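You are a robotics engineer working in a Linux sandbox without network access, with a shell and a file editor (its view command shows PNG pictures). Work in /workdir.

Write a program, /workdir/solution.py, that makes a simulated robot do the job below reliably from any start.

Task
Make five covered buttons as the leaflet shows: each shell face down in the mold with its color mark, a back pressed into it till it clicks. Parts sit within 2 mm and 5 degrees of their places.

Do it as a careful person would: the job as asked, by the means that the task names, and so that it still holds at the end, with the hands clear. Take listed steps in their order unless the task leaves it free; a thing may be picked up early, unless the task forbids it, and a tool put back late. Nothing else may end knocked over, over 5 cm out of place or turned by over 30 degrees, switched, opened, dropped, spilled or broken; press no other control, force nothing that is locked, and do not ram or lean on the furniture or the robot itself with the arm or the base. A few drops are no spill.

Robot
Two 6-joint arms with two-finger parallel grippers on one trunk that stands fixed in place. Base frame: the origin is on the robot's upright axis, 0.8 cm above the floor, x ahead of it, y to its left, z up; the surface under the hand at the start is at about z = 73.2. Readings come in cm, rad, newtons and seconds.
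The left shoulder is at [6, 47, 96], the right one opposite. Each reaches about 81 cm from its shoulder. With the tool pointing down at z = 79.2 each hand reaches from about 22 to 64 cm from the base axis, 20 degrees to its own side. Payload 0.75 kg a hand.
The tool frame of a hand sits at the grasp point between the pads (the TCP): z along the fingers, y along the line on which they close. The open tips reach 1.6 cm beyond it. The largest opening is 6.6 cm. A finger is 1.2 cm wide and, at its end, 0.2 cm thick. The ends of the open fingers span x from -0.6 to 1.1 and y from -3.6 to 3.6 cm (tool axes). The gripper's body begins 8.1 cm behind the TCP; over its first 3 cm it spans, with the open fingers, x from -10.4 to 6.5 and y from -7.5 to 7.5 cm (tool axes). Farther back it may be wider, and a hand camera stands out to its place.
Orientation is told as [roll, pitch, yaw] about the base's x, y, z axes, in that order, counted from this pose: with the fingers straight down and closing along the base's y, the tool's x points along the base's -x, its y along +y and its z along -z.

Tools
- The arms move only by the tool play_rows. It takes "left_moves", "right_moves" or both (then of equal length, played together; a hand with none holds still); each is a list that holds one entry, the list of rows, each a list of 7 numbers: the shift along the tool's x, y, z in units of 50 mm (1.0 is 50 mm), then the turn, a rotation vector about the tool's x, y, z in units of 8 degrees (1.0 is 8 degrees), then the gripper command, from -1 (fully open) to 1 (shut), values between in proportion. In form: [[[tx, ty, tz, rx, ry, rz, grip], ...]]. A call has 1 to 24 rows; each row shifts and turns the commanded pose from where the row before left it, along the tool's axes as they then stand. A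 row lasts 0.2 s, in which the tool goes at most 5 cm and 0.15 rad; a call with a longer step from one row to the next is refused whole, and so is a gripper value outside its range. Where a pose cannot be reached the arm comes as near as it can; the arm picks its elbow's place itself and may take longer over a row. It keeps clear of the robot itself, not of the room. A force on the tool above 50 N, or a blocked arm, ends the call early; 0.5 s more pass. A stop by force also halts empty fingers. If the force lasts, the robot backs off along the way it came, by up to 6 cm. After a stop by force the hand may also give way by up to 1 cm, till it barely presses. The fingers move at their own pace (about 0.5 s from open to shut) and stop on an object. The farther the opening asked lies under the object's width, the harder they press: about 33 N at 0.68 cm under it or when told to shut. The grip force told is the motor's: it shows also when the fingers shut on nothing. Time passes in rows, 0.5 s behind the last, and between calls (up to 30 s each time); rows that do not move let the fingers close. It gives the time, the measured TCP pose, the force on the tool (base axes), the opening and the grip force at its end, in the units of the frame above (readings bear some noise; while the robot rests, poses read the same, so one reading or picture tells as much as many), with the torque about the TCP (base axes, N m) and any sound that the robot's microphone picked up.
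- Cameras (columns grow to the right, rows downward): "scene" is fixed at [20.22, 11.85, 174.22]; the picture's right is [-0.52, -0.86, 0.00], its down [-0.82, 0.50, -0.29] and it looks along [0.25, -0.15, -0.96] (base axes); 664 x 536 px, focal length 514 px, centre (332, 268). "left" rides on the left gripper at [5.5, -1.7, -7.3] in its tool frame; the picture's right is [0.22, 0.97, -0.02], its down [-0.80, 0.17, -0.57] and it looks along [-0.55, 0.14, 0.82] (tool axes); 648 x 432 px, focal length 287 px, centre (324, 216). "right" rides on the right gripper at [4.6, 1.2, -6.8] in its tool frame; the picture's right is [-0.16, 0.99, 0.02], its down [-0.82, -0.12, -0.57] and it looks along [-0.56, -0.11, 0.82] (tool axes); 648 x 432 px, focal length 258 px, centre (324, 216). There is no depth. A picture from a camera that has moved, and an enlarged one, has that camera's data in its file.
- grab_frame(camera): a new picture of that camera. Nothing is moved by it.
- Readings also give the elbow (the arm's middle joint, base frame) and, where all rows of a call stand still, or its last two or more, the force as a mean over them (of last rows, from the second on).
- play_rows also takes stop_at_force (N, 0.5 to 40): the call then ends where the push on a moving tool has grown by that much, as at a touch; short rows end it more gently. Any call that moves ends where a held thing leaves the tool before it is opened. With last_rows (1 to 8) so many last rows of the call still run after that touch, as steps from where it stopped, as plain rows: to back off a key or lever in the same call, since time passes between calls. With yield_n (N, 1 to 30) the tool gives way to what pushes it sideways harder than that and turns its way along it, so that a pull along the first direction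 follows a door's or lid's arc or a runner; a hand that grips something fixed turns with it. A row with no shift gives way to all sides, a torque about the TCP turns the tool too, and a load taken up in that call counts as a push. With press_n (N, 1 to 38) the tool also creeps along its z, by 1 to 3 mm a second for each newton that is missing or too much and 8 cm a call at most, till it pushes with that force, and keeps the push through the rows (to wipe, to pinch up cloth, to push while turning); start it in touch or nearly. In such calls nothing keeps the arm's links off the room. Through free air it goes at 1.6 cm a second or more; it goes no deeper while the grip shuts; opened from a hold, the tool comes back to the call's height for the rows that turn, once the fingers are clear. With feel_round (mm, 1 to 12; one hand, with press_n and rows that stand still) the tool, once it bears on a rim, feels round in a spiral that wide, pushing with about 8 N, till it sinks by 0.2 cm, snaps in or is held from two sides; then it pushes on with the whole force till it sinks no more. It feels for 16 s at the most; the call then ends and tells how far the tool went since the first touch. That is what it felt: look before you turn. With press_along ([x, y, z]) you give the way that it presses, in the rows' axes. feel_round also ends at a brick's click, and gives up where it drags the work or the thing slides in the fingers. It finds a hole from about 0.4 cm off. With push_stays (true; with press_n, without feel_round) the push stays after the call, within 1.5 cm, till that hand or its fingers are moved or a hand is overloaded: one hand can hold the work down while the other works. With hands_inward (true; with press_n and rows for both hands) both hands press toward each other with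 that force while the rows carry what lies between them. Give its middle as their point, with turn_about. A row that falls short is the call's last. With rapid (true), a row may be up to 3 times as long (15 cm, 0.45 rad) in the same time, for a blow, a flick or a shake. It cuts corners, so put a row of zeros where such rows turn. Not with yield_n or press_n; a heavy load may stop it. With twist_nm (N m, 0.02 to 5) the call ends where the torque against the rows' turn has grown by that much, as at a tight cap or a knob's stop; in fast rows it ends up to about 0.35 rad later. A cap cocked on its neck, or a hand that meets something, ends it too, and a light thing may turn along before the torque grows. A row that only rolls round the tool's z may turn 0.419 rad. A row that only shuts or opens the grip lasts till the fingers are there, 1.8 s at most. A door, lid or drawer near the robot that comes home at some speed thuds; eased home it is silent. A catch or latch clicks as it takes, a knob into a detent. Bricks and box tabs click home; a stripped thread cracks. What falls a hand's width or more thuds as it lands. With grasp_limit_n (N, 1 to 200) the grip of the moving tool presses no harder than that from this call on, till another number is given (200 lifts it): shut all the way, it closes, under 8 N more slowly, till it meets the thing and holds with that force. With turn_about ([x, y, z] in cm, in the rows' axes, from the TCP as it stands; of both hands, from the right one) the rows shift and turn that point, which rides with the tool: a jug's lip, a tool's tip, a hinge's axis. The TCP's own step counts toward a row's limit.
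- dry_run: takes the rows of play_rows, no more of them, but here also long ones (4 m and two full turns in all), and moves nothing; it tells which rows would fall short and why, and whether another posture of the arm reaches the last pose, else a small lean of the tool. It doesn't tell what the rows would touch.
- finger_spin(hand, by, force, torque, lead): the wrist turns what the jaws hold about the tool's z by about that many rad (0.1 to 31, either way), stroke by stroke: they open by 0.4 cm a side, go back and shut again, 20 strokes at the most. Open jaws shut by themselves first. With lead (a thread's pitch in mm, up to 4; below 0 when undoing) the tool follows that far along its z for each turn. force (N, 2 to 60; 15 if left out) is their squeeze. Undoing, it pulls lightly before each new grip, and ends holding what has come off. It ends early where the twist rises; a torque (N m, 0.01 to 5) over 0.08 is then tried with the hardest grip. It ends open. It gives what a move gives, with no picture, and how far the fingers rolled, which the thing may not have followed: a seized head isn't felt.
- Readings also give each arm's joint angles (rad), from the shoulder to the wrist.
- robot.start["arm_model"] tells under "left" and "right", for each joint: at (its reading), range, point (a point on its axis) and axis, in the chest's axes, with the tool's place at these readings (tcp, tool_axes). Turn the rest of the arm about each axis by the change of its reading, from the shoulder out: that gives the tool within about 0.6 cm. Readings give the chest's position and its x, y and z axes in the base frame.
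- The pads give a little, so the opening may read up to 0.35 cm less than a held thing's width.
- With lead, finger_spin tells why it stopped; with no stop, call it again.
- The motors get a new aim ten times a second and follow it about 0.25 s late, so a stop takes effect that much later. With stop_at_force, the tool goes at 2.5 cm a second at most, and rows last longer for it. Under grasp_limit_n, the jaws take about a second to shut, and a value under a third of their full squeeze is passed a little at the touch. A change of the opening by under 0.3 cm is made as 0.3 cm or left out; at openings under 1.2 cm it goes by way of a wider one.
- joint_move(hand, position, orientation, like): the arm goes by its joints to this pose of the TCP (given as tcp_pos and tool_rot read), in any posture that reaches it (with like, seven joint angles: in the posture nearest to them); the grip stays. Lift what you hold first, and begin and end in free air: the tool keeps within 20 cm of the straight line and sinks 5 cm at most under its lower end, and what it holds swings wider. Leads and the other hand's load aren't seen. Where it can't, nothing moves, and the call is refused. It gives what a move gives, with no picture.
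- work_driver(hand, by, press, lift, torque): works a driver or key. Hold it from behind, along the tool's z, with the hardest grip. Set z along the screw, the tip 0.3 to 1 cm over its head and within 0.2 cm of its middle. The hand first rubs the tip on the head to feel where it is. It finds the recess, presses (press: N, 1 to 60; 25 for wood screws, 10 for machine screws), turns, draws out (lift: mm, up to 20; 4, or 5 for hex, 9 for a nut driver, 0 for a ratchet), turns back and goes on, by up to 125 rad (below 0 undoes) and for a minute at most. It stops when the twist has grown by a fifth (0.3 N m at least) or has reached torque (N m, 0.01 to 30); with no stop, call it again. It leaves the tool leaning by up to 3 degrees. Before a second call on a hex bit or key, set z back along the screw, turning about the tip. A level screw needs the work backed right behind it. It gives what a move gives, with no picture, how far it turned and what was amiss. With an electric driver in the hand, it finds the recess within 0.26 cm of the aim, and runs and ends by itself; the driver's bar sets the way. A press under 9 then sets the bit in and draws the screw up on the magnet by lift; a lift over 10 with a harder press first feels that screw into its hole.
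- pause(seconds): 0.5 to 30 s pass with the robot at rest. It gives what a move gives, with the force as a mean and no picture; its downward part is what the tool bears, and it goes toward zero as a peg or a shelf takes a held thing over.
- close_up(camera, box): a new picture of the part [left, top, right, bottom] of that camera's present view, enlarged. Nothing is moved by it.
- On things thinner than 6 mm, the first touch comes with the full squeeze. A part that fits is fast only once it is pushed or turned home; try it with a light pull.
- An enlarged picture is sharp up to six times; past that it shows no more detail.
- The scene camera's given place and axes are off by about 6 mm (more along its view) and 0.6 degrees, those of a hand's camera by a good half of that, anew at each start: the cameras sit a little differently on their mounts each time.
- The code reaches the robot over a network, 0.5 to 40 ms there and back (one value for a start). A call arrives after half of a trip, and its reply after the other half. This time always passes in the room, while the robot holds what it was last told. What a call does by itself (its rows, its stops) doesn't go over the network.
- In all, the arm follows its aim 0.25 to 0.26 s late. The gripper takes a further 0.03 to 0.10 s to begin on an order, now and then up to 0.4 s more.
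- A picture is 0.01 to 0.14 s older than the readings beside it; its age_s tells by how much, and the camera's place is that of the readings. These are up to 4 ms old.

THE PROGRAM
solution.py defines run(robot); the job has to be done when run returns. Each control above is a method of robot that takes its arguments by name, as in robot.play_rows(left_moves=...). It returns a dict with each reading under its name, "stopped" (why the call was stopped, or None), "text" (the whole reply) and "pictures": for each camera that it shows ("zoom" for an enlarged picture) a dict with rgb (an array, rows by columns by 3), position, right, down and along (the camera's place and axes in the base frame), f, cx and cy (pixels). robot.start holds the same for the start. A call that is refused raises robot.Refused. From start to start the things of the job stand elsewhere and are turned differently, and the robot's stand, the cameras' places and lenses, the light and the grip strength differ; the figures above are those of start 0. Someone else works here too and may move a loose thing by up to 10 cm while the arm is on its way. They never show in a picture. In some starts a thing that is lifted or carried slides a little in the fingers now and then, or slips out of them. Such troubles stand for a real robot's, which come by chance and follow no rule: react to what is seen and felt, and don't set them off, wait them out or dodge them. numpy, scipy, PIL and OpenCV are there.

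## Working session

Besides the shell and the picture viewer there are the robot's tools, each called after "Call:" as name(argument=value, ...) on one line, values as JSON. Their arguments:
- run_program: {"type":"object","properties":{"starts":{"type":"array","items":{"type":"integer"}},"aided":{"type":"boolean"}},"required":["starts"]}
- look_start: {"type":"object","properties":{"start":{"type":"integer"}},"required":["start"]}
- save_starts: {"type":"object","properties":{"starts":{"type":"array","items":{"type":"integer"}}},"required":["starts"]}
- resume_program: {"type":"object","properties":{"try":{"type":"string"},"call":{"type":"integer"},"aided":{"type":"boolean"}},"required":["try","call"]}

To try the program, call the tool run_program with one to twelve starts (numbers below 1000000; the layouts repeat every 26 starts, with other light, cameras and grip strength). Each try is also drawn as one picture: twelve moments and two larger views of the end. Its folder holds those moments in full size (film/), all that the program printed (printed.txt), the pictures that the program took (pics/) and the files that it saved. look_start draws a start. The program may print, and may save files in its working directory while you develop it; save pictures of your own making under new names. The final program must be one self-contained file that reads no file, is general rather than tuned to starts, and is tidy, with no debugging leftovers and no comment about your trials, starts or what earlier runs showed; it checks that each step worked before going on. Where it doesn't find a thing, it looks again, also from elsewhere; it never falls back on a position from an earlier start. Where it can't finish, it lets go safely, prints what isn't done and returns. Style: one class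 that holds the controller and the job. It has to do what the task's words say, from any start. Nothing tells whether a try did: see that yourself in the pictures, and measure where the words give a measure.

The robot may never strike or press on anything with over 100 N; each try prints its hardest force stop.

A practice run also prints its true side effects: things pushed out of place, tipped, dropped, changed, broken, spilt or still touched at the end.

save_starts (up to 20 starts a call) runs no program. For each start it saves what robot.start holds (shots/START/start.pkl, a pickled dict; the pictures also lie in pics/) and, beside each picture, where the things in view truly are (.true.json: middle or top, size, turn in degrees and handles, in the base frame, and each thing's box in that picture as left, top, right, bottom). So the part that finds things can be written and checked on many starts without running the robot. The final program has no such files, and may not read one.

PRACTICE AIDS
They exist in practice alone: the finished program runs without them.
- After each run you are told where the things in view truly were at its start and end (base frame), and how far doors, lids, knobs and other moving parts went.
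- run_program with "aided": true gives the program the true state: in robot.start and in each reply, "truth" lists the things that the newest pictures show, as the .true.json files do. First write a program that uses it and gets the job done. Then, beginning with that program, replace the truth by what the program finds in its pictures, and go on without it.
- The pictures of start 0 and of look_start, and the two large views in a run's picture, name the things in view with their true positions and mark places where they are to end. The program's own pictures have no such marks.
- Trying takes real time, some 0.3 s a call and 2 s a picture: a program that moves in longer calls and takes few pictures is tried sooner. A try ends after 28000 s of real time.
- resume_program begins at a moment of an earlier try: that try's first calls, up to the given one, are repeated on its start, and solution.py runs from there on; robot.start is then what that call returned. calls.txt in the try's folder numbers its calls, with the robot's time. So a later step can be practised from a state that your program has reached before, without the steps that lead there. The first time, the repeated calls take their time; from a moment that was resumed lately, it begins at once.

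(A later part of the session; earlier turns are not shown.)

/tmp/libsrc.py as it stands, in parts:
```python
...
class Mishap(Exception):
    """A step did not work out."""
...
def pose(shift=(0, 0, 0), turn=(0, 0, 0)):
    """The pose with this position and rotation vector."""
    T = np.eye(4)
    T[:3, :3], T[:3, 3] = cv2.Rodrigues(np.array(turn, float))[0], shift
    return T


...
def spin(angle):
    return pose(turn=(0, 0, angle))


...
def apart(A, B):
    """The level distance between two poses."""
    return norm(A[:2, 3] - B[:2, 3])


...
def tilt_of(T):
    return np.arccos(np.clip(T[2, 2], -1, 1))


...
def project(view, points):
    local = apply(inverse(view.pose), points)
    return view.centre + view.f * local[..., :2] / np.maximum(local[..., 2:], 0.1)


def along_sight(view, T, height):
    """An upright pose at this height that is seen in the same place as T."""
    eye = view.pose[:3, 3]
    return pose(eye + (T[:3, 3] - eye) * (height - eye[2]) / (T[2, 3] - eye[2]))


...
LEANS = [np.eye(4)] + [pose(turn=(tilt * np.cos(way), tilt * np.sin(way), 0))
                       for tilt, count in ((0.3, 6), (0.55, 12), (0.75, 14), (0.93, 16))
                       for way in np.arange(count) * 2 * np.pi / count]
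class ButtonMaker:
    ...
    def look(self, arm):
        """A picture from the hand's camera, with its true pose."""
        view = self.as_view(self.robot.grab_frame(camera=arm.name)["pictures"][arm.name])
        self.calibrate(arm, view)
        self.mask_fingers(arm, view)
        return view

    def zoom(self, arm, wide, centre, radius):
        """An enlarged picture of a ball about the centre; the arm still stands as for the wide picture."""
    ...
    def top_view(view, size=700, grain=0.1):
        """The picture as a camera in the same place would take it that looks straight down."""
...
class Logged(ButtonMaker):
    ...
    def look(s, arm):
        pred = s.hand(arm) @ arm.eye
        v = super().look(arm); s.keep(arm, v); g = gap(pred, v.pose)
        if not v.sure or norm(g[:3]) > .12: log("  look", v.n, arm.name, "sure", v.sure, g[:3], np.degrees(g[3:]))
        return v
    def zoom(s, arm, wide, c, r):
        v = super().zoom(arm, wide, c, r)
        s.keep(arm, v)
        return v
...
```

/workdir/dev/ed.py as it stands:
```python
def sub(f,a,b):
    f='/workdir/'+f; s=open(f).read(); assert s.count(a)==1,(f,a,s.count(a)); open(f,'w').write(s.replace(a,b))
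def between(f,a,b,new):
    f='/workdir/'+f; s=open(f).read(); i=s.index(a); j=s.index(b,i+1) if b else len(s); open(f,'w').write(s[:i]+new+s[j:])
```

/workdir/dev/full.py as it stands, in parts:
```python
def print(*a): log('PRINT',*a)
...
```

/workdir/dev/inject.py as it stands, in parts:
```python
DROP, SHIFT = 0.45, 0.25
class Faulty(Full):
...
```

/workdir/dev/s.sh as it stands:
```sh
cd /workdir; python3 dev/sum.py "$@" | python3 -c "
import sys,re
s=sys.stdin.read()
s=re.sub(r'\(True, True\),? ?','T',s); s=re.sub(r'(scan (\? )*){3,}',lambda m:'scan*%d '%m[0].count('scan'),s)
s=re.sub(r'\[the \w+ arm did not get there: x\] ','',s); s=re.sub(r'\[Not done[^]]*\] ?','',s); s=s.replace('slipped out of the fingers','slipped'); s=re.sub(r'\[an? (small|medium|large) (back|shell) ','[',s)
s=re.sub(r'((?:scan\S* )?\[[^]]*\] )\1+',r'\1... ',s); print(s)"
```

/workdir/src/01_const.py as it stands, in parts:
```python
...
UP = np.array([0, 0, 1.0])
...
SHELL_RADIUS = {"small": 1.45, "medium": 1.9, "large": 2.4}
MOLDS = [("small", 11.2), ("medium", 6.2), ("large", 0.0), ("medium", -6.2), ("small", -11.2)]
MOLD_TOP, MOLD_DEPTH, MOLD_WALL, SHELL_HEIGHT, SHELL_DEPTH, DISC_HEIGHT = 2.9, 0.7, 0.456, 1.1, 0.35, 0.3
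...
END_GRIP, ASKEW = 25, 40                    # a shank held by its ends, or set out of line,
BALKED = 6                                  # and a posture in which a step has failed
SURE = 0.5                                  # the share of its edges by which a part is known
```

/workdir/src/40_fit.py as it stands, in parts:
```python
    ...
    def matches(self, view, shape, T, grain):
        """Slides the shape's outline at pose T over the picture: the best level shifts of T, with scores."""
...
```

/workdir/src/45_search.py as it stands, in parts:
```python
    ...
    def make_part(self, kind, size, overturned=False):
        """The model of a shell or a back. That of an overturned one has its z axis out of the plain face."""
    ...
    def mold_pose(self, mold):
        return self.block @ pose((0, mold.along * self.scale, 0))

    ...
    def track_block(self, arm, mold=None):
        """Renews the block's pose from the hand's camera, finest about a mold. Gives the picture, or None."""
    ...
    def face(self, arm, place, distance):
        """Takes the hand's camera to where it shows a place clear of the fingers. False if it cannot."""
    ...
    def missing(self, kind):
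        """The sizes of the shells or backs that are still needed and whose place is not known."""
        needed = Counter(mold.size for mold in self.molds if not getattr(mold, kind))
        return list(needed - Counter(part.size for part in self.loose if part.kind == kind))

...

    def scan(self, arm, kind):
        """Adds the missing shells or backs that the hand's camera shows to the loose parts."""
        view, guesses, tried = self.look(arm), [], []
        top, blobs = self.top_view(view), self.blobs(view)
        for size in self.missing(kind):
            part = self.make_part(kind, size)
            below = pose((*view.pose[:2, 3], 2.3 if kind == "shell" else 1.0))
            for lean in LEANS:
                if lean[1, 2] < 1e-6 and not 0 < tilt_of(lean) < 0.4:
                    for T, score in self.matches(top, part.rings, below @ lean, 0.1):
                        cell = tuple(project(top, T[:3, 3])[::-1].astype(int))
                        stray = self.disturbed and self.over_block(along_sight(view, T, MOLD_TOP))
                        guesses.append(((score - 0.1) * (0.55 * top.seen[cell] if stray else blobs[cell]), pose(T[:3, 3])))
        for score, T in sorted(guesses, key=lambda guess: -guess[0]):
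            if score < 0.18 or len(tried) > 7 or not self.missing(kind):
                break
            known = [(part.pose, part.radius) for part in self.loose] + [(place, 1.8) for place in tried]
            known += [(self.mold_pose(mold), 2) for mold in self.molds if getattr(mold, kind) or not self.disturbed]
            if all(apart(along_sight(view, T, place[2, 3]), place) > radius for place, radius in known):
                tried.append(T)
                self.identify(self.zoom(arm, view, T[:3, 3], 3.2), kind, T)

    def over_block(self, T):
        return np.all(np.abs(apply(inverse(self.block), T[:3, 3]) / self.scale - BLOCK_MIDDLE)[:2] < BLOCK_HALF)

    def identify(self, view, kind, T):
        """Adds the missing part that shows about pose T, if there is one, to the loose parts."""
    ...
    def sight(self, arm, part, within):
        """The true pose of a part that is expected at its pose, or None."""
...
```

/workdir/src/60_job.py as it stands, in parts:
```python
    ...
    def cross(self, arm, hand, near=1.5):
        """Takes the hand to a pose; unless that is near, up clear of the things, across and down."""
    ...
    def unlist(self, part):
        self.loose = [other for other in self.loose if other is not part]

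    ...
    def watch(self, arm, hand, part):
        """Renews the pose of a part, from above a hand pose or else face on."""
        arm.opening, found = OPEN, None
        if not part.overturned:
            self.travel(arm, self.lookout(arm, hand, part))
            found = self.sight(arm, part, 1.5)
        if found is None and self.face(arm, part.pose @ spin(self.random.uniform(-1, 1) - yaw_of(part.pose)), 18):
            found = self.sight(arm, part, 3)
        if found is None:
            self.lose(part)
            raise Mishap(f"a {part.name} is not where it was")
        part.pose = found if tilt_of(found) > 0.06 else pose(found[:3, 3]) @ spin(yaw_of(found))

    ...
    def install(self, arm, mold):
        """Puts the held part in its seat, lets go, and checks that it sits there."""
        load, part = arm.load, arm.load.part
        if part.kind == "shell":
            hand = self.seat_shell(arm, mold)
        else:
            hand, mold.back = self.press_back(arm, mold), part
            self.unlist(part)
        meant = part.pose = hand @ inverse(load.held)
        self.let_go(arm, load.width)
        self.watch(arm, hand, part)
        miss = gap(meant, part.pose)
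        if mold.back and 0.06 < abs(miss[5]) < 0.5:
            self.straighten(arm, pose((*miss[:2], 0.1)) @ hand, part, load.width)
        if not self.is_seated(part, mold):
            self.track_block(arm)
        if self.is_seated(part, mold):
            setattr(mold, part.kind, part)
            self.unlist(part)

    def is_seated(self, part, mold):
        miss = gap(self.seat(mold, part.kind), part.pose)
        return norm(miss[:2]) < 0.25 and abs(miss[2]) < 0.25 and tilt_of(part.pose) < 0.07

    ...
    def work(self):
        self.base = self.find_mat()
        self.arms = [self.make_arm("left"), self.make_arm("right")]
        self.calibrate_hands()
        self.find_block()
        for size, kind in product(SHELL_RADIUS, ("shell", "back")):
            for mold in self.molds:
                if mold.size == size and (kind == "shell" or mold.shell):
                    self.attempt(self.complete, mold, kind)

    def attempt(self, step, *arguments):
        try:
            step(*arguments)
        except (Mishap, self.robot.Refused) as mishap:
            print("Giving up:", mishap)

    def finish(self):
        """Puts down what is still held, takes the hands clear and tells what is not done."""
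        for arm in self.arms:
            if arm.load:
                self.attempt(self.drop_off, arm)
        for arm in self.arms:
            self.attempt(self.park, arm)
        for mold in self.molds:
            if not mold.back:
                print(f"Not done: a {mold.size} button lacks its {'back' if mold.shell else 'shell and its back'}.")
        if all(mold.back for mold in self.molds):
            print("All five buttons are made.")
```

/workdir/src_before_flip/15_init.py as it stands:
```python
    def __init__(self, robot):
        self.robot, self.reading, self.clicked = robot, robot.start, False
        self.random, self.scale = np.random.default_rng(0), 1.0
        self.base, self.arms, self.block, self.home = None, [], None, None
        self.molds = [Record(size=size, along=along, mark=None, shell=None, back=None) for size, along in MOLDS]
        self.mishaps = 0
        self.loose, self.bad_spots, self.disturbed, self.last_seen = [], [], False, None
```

```bash
cd /workdir/dev && python3 - <<'E'
from ed import *
between('src/60_job.py','''        if found is None and self.face(arm, part.pose @''','''        if found is None:
            self.lose''','''        for lean in np.outer((1, 0.5), np.cross(UP, part.pose[:3, 2])):
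            if found is None and self.face(arm, pose(part.pose[:3, 3], lean) @ spin(self.random.uniform(-1, 1)), 18):
                found = self.sight(arm, part, 3)
''')
sub('src/01_const.py','BALKED = 6 ','BALKED = 10')
between('src/45_search.py','    def scan(','    def over_block','''    def guesses(self, view, kind):
        """Where a picture may show missing shells or backs, the likeliest first."""
        top, blobs, found = self.top_view(view), self.blobs(view), []
        below = pose((*view.pose[:2, 3], 2.3 if kind == "shell" else 1.0))
        leans = [lean for lean in LEANS if lean[1, 2] < 1e-6 and not 0 < tilt_of(lean) < 0.4]
        for part, lean in product([self.make_part(kind, size) for size in self.missing(kind)], leans):
            for T, score in self.matches(top, part.rings, below @ lean, 0.1):
                cell = tuple(project(top, T[:3, 3])[::-1].astype(int))
                on_block = self.disturbed and self.over_block(along_sight(view, T, MOLD_TOP))
                score = (score - 0.1) * (0.55 * top.seen[cell] if on_block else blobs[cell])
                where_lost = self.last_seen is not None and apart(T, self.last_seen) < 6
                if score > 0.18 - 0.06 * where_lost:
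                    found.append((pose(T[:3, 3]), score + 0.12 * where_lost))
        return [T for T, _ in sorted(found, key=lambda guess: -guess[1])]

    def scan(self, arm, kind):
        """Adds the missing shells or backs that the hand's camera shows to the loose parts."""
        view, tried = self.look(arm), []
        for T in self.guesses(view, kind):
            if len(tried) > 7 or not self.missing(kind):
                break
            known = [(part.pose, part.radius) for part in self.loose] + [(place, 1.8) for place in tried]
            known += [(self.mold_pose(mold), 2) for mold in self.molds if getattr(mold, kind) or not self.disturbed]
            if all(apart(along_sight(view, T, place[2, 3]), place) > radius for place, radius in known):
                tried.append(T)
                self.identify(self.zoom(arm, view, T[:3, 3], 3.2), kind, T)

''')
between('src/60_job.py','''        if not self.is_seated(part, mold):
            self.track_block''','    def is_seated','''        if not self.is_seated(part, mold):
            self.track_block(arm)
        if not self.is_seated(part, mold):
            raise Mishap(f"a {part.name} does not sit right")
        setattr(mold, part.kind, part)
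        mold.done = part.kind == "back"
        self.unlist(part)

''')
sub('src/15_init.py','''        self.molds = [Record(size=size, along=along, mark=None, shell=None, back=None) for size, along in MOLDS]
        self.mishaps = 0
''','''        self.molds = [Record(size=size, along=along, mark=None, shell=None, back=None, done=False)
                      for size, along in MOLDS]
        self.mishaps = 0
''')
between('src/60_job.py','''        for size, kind in product(SHELL_RADIUS''','    def attempt','''        steps = list(product(SHELL_RADIUS, ("shell", "back")))      # the leaflet's order, from small to large
        for size, kind in 2 * steps:                                # a second round for what is left
            for mold in self.molds:
                if mold.size == size and (kind == "shell" or mold.shell):
                    self.attempt(self.complete, mold, kind)

''')
between('src/60_job.py','''            if not mold.back:
                print''',None,'''            if not mold.back:
                print(f"Not done: a {mold.size} button lacks its {'back' if mold.shell else 'shell and its back'}.")
            elif not mold.done:
                print(f"Not done: a {mold.size} button has clicked, but was not seen to sit in its mold.")
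        if all(mold.done for mold in self.molds):
            print("All five buttons are made.")
''')
sub('dev/inject.py','DROP, SHIFT = 0.45, 0.25','DROP, SHIFT = 0.3, 0.1')
E
cd .. && sh dev/build.sh "dev/full.py dev/inject.py" && echo ok
```

```text
ok
```

Call:
run_program(starts=[27,39,49,50], aided=true)

```text
start 27: the program ran to its end; ended at 564 s after 545 calls; force stops 0; side effects: none; picture: runs/035_start27/film.png
truly, at the start (base frame, cm): mold block middle [48.9, -3.1, 75.6], turned -100.0 degrees; button shell middle [59.6, 23.8, 76.3], turned -100.0 degrees; button shell middle [49.4, 17.3, 76.3], turned -100.0 degrees; button shell middle [67.2, 17.4, 76.3], turned -100.0 degrees; button shell middle [50.8, 25.3, 76.3], turned -100.0 degrees; button shell middle [58.2, 15.7, 76.3], turned -100.0 degrees; small button back middle [37.3, -33.4, 75.7], turned 42.0 degrees; medium button back middle [40.7, -35.6, 75.7], turned 55.0 degrees; large button back middle [56.0, -38.1, 75.7], turned 73.0 degrees; medium button back middle [40.1, -21.4, 75.7], turned 86.0 degrees; small button back middle [39.5, -25.3, 75.7], turned 129.0 degrees; backs board middle [49.3, -30.1, 74.6], turned -99.0 degrees; shell board middle [58.9, 22.0, 74.9], turned -100.0 degrees
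truly, at the end (base frame, cm): mold block middle [48.9, -3.1, 75.6], turned -100.0 degrees; button shell middle [51.7, 7.8, 76.9], turned -119.0 degrees; button shell middle [50.8, 2.9, 76.9], turned -90.0 degrees; button shell middle [49.6, -3.3, 76.9], turned -124.0 degrees; button shell middle [48.6, -9.4, 76.9], turned 177.0 degrees; button shell middle [47.7, -14.4, 76.9], turned -175.0 degrees; small button back middle [47.7, -14.4, 77.7], turned 79.0 degrees; medium button back middle [48.6, -9.4, 77.7], turned 80.0 degrees; large button back middle [49.6, -3.3, 77.7], turned 80.0 degrees; medium button back middle [50.8, 2.9, 77.7], turned -101.0 degrees; small button back middle [51.7, 7.8, 77.7], turned -99.0 degrees; backs board middle [49.3, -30.1, 74.6], turned -99.0 degrees; shell board middle [58.9, 22.0, 74.9], turned -100.0 degrees

start 39: the program ran to its end; ended at 647 s after 577 calls; force stops 0; side effects: none; picture: runs/035_start39/film.png
truly, at the start (base frame, cm): mold block middle [48.3, 1.0, 75.3], turned -82.0 degrees; button shell middle [50.1, 29.9, 76.0], turned -82.0 degrees; button shell middle [43.2, 20.6, 76.0], turned -82.0 degrees; button shell middle [58.5, 26.1, 76.0], turned -82.0 degrees; button shell middle [42.1, 28.7, 76.0], turned -82.0 degrees; button shell middle [51.3, 21.7, 76.0], turned -82.0 degrees; small button back middle [49.1, -33.1, 75.5], turned 48.0 degrees; medium button back middle [59.0, -33.6, 75.5], turned 43.0 degrees; large button back middle [64.9, -20.5, 75.5], turned -97.0 degrees; medium button back middle [42.6, -19.4, 74.5], turned 117.0 degrees; small button back middle [71.4, -24.2, 74.5], turned -172.0 degrees; backs board middle [57.5, -24.5, 74.4], turned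 -82.0 degrees; shell board middle [50.0, 28.0, 74.7], turned -82.0 degrees
truly, at the end (base frame, cm): mold block middle [48.3, 1.0, 75.3], turned -82.0 degrees; button shell middle [47.5, 12.3, 76.7], turned 150.0 degrees; button shell middle [48.2, 7.2, 76.7], turned -96.0 degrees; button shell middle [49.1, 1.1, 76.7], turned -116.0 degrees; button shell middle [49.9, -5.1, 76.7], turned -6.0 degrees; button shell middle [50.7, -10.2, 76.7], turned -173.0 degrees; small button back middle [50.7, -10.2, 77.5], turned 98.0 degrees; medium button back middle [49.9, -5.1, 77.5], turned 98.0 degrees; large button back middle [49.1, 1.1, 77.5], turned -84.0 degrees; medium button back middle [48.2, 7.2, 77.5], turned 98.0 degrees; small button back middle [47.5, 12.3, 77.5], turned -82.0 degrees; shell board middle [50.0, 28.0, 74.7], turned -82.0 degrees; backs board middle [57.5, -24.5, 74.4], turned -82.0 degrees

start 49: the program ran to its end; ended at 615 s after 585 calls; force stops 0; side effects: none; picture: runs/035_start49/film.png
truly, at the start (base frame, cm): mold block middle [46.4, 3.1, 74.6], turned -90.0 degrees; button shell middle [52.2, 31.5, 75.4], turned -90.0 degrees; button shell middle [43.9, 23.0, 75.4], turned -90.0 degrees; button shell middle [60.2, 26.5, 75.4], turned -90.0 degrees; button shell middle [43.9, 31.5, 75.4], turned -90.0 degrees; button shell middle [52.3, 23.1, 75.4], turned -90.0 degrees; small button back middle [45.8, -29.9, 74.7], turned -57.0 degrees; medium button back middle [52.4, -17.6, 74.7], turned -65.0 degrees; large button back middle [60.9, -31.9, 74.7], turned 1.0 degrees; medium button back middle [42.2, -18.4, 74.7], turned -152.0 degrees; small button back middle [40.6, -34.5, 73.8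], turned -136.0 degrees; shell board middle [51.9, 29.6, 73.9], turned -90.0 degrees; backs board middle [52.0, -23.4, 73.5], turned -90.0 degrees
truly, at the end (base frame, cm): mold block middle [46.4, 3.1, 74.6], turned -90.0 degrees; button shell middle [47.3, 15.2, 76.0], turned -110.0 degrees; button shell middle [47.3, 9.7, 76.0], turned -109.0 degrees; button shell middle [47.3, 3.1, 76.0], turned -80.0 degrees; button shell middle [47.3, -3.5, 76.0], turned -4.0 degrees; button shell middle [47.4, -9.0, 76.0], turned -50.0 degrees; small button back middle [47.3, 15.2, 76.9], turned 90.0 degrees; medium button back middle [47.3, 9.7, 76.9], turned -89.0 degrees; large button back middle [47.3, 3.1, 76.9], turned 90.0 degrees; medium button back middle [47.3, -3.5, 76.9], turned -90.0 degrees; small button back middle [47.4, -9.0, 76.9], turned -90.0 degrees; shell board middle [51.9, 29.6, 73.9], turned -90.0 degrees; backs board middle [52.0, -23.4, 73.5], turned -90.0 degrees; folded yellow t-shirt middle [50.3, 58.6, 76.2], turned -89.0 degrees; folded yellow t-shirt middle [51.3, 59.0, 74.1], turned -91.0 degrees

start 50: the program ran to its end; ended at 602 s after 554 calls; force stops 0; side effects: none; picture: runs/035_start50/film.png
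truly, at the start (base frame, cm): mold block middle [45.8, -7.6, 75.5], turned -84.0 degrees; button shell middle [48.7, 21.1, 76.2], turned -84.0 degrees; button shell middle [41.5, 12.4, 76.2], turned -84.0 degrees; button shell middle [56.9, 17.2, 76.2], turned -84.0 degrees; button shell middle [40.7, 20.3, 76.2], turned -84.0 degrees; button shell middle [49.5, 13.3, 76.2], turned -84.0 degrees; small button back middle [55.3, -40.7, 75.6], turned 28.0 degrees; medium button back middle [64.6, -37.1, 75.6], turned 133.0 degrees; large button back middle [42.5, -42.1, 75.6], turned 90.0 degrees; medium button back middle [40.5, -31.7, 75.5], turned 149.0 degrees; small button back middle [39.7, -24.9, 75.3], turned 59.0 degrees; backs board middle [54.1, -33.4, 74.5], turned -84.0 degrees; shell board middle [48.5, 19.3, 74.8], turned -84.0 degrees
truly, at the end (base frame, cm): mold block middle [45.8, -7.6, 75.5], turned -84.0 degrees; button shell middle [45.4, 4.2, 76.9], turned -101.0 degrees; button shell middle [45.9, -1.0, 76.9], turned -105.0 degrees; button shell middle [46.6, -7.6, 76.9], turned -73.0 degrees; button shell middle [47.3, -14.0, 76.9], turned -111.0 degrees; button shell middle [47.8, -19.2, 76.9], turned -101.0 degrees; small button back middle [47.8, -19.2, 77.8], turned 96.0 degrees; medium button back middle [47.3, -14.0, 77.8], turned -84.0 degrees; large button back middle [46.6, -7.6, 77.8], turned 96.0 degrees; medium button back middle [45.9, -1.0, 77.8], turned -84.0 degrees; small button back middle [45.4, 4.2, 77.8], turned 96.0 degrees; folded yellow t-shirt middle [44.0, 48.0, 77.1], turned -83.0 degrees; folded yellow t-shirt middle [44.9, 48.5, 75.0], turned -85.0 degrees; shell board middle [48.5, 19.3, 74.8], turned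 -84.0 degrees; backs board middle [54.1, -33.4, 74.5], turned -84.0 degrees
```

```bash
cd /workdir && sh dev/s.sh runs/035_* ; df -h /workdir | tail -1
```

```text
== runs/035_start27 | 32 11.2s scan scan l2p15 
 74 -11.2s l6p15> [DROP 93 z1.2] [slipped] scan r2p5 
 126 11.2b scan r7p-0> [DROP 148 z7.3] [slipped] scan r7p-0> [DROP 165 z7.3] [slipped] scan r7p5> [DROP 187 z0.7] [slipped] scan l2p20 
 226 -11.2b r1p5 [DROP 239 z6.9] [slipped] scan r1p5 | 271 6.2s l2p20 [DROP 301 z3.2] 
 306 -6.2s l6p5> [DROP 320 z6.5] [slipped] scan l6p5> [DROP 343 z0.8] r2p10 [DROP 370 z4.1] [slipped] scan r4p10 HT0.13/6 
 399 6.2b r4p40 [SHIFT 415 4] REFIND_BLOCKn=421 | 443 -6.2b r1p5 | 475 0.0s l4p35 | 509 0.0b r2p20 | 544 11.2s | 544 -11.2s | 544 11.2b | 544 -11.2b | 544 6.2s | 544 -6.2s | 544 6.2b | 544 -6.2b | 544 0.0s 
 544 0.0b [All five buttons are made.] 
 END [TTTTT]
== runs/035_start39 
 32 11.2s scan l2p5 [DROP 55 z6.7] [slipped] scan l2p5 [SHIFT 76 7] REFIND_BLOCKn=81 
 107 -11.2s l6p5> [DROP 123 z7.0] [slipped] scan r36p50 [DROP 144 z6.6] [slipped] scan r35p50 [DROP 163 z6.8] [slipped] scan r2p10 [DROP 191 z3.2] 
 196 11.2b scan scan r10p40> l1p5 | 272 -11.2b r1p10 | 307 6.2s l2p10 | 338 -6.2s l4p35 
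 366 6.2b r6p-0> l1p10 [DROP 407 z6.5] [slipped] scan l1p10 | 449 -6.2b r2p20 | 486 0.0s l2p20 
 518 0.0b r8p35k14 [DROP 535 z6.0] [slipped] scan r5p35 | 576 11.2s | 576 -11.2s | 576 11.2b | 576 -11.2b | 576 6.2s | 576 -6.2s | 576 6.2b | 576 -6.2b | 576 0.0s 
 576 0.0b [All five buttons are made.] 
 END [TTTTT]
== runs/035_start49 | 32 11.2s scan l2p5 | 72 -11.2s l5p35 
 110 11.2b scan scan r6p-0> l1p5 [is not where it was] scan l11p-0k14 
 193 -11.2b r1p5 S[0.02, -0.08, 0.13] 90.3 t0.0 | 225 6.2s l2p5 | 255 -6.2s l3p30 | 282 6.2b r6p5> l1p5 
 343 -6.2b r2p15 [DROP 358 z7.8] [slipped] scan r2p15 [SHIFT 371 9] 
 400 0.0s l2p15 [DROP 416 z6.5] [slipped] scan l3p35 l2p15 [SHIFT 442 3] REFIND_BLOCKn=446 
 470 0.0b r3p25 [DROP 484 z7.4] [slipped] scan r3p30 [DROP 505 z5.0] HF0.1/1 scan l2p15 [SHIFT 531 7] | 584 11.2s | 584 -11.2s | 584 11.2b | 584 -11.2b | 584 6.2s | 584 -6.2s | 584 6.2b | 584 -6.2b | 584 0.0s 
 584 0.0b [All five buttons are made.] 
 END [TTTTT]
== runs/035_start50 
 32 11.2s scan l2p10 [DROP 71 z3.4] | 76 -11.2s l6p5> r2p5 
 134 11.2b scan scan r7p10> l1p10 
 210 -11.2b r1p5 [DROP 226 z6.7] [slipped] scan r0p-70 scan r1p5 | 289 6.2s l2p20 [SHIFT 301 8] | 330 -6.2s l6p5> r2p5 
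 389 6.2b r4p-35 [DROP 405 z7.0] [slipped] scan r2p20 | 447 -6.2b r2p20 HT0.27/1 | 480 0.0s l3p35 [DROP 510 z4.0] | 515 0.0b r1p5 | 553 11.2s | 553 -11.2s | 553 11.2b | 553 -11.2b | 553 6.2s | 553 -6.2s | 553 6.2b | 553 -6.2b | 553 0.0s 
 553 0.0b [All five buttons are made.] 
 END [TTTTT]

/dev/vda        252G  7.7G   74G  10% /
```

```bash
cd /workdir && grep -n '.\{121,\}' src/*.py | cut -c5-; python3 -m pyflakes --version 2>&1 | head -1; cat src/*.py > /tmp/s.py; python3 - <<'E'
import ast,re,collections
s=open('/tmp/s.py').read(); t=ast.parse(s)
w=collections.Counter(re.findall(r'\w+',s))
print('once:',[n.name for n in ast.walk(t) if isinstance(n,ast.FunctionDef) and w[n.name]<2],[k for k in w if k.isupper() and len(k)>3 and w[k]<2])
for f in ast.walk(t):
    if isinstance(f,ast.FunctionDef):
        st={n.id for n in ast.walk(f) if isinstance(n,ast.Name) and isinstance(n.ctx,ast.Store)}|{a.arg for a in f.args.args}; ld={n.id for n in ast.walk(f) if isinstance(n,ast.Name) and isinstance(n.ctx,ast.Load)}
        if st-ld-{'_'}: print(f.name,st-ld-{'_'})
print('nodoc',[f.name for f in ast.walk(t) if isinstance(f,ast.FunctionDef) and not ast.get_docstring(f) and f.end_lineno-f.lineno>3])
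print(len(s.splitlines()))
E
```

```text
12_shapes.py:8:    return np.stack([radius * radial + height * UP, np.cross(UP, radial), outward * radial + UP * (not outward)], axis=1)
12_shapes.py:59:        edges += [line((0, b * y, z), (a * (x - 0.2), b * y, z), UP), line((0, b * y, 0), (a * x, b * y, 0), (0, b, 0), 4)]
12_shapes.py:74:        edges += [line(a, b, -UP) for a, b in ((tip[0, 0], tip[0, 1]), (tip[0, 0], root[0, 0]), (tip[1, 1], root[1, 1]))]
20_arm.py:7:        arm = Record(name=name, side=1 if name == "left" else -1, opening=OPEN, load=None, parked=False, sag=0, balked=[],
30_mat.py:117:        view.sure = found is not None and bool(np.all(np.abs(gap(view.pose, found)) < 5 * spread + ([.1] * 3 + [.004] * 3)))
30_mat.py:151:        top.rgb = cv2.warpPerspective(view.rgb, warp, (size, size), flags=cv2.INTER_CUBIC, borderMode=cv2.BORDER_REPLICATE)
40_fit.py:62:        rays = np.c_[(peaks[:, ::-1] + 0.5) / shrink - 0.5 - view.centre, np.full(len(peaks), view.f)] @ view.pose[:3, :3].T
40_fit.py:124:        """Finds a part within so many cm of pose T, leaning from it by one of the leans and turned by one of the turns."""
40_fit.py:133:            found, _ = best_of(self.fit([view], part.shape, guess @ spin(turn), spread, reach) for turn in np.resize(turns, max(3, len(turns))))
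45_search.py:39:        return np.vstack([placed(self.mold_shape(m), pose((0, (m.along - origin) * self.scale, 0))) for m in self.molds])
45_search.py:111:            if theirs is not None and own is not None and apart(own, self.block) < 1 and abs(theirs[2, 3] / own[2, 3] - 1) < 0.01:
45_search.py:153:        return kind == "back" or mold is max((m for m in self.molds if m.size == mold.size), key=lambda m: m.mark @ part.colour)
50_plan.py:20:            for k, skew, roll in [(1, 0, 0), (3, 0, 0), *product((0, 2), (-0.5, -0.25, 0, 0.25, 0.5), (-0.25, 0, 0.25))]:
50_plan.py:23:                              SHANK[1 - k % 2] * self.scale, cost + 1 + 12 * abs(skew) + 30 * abs(roll) + END_GRIP * (k % 2)))
50_plan.py:52:        fingers = np.array([finger_corners(side, 0, length)[1, 1] for side in (-1, 1) for length in (0, 1, 2, 3.5)]).reshape(-1, 3)
50_plan.py:56:        points = (points + spread * (widths + 0.8)[:, None, None]) @ hands[:, :3, :3].transpose(0, 2, 1) + hands[:, None, :3, 3]
50_plan.py:60:            clear = np.minimum(clear, np.maximum(norm(np.maximum(np.abs(local[..., :2]) - half, 0)) - radius - 0.1, local[..., 2]))
50_plan.py:77:            total = take[few] + goal.costs[:, None] + self.costs(arm, raised(goal.poses, 0.2)[:, None] @ after[few], widths[few], part, goal.margin)
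50_plan.py:80:                best = Record(cost=total.min(), arm=arm, before=before[choice], after=after[choice], width=widths[choice])
50_plan.py:84:        """A part's poses in its seat. A shank is to run along the block, as on the leaflet, unless that keeps failing."""
50_plan.py:86:        return Record(poses=self.seat(mold, kind) @ SPINS, costs=ASKEW * (askew > 0.01) * (self.mishaps < 5) + 5 * askew,
50_plan.py:98:        for x, y in sorted(product(range(29, 58, 2), range(-12, 13, 3)), key=lambda at: np.hypot(at[0], 50 + abs(at[1]))):
50_plan.py:103:            if clear > part.radius + 3 and (ahead < -13 or abs(aside) < 10) and all(apart(spot, T) > 5 for T in found + self.bad_spots):
50_plan.py:126:        upright = pose(load.held[:3, 3]) @ spin(yaw_of(load.held @ inverse(load.planned))) @ pose(turn=turn_of(load.planned))
60_job.py:39:            for where in [(32, 20, 24, 0, -10), (40, 25, 15, 30, 10), (38, 30, 20, -70, -20), (28, 12, 14, -45, 0), (26, 20, 10, 0, 0)]:
60_job.py:42:                if len(views) > 3 and self.calibrate_fingers(arm, views + [self.zoom(arm, views[-1], self.hand(arm)[:3, 3], 4)]) > SURE:
60_job.py:161:        hands = np.reshape([spot @ turn @ lean for spot, turn, lean in product(self.spots(part), SPINS, leans)], (-1, 4, 4))
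python3.13: No module named pyflakes
once: ['__init__'] ['INTER_CUBIC', 'INTER_AREA', 'BORDER_CONSTANT', 'MORPH_OPEN', 'MORPH_ELLIPSE']
register {'self'}
nodoc ['shank_shape', 'fingers_shape', 'run', '__init__', 'make_arm', 'as_view', 'mask_fingers', 'mask_load', 'mold_shape', 'refind_block', 'costs', 'calibrate_hands', 'check_load', 'work', 'attempt']
1522
```

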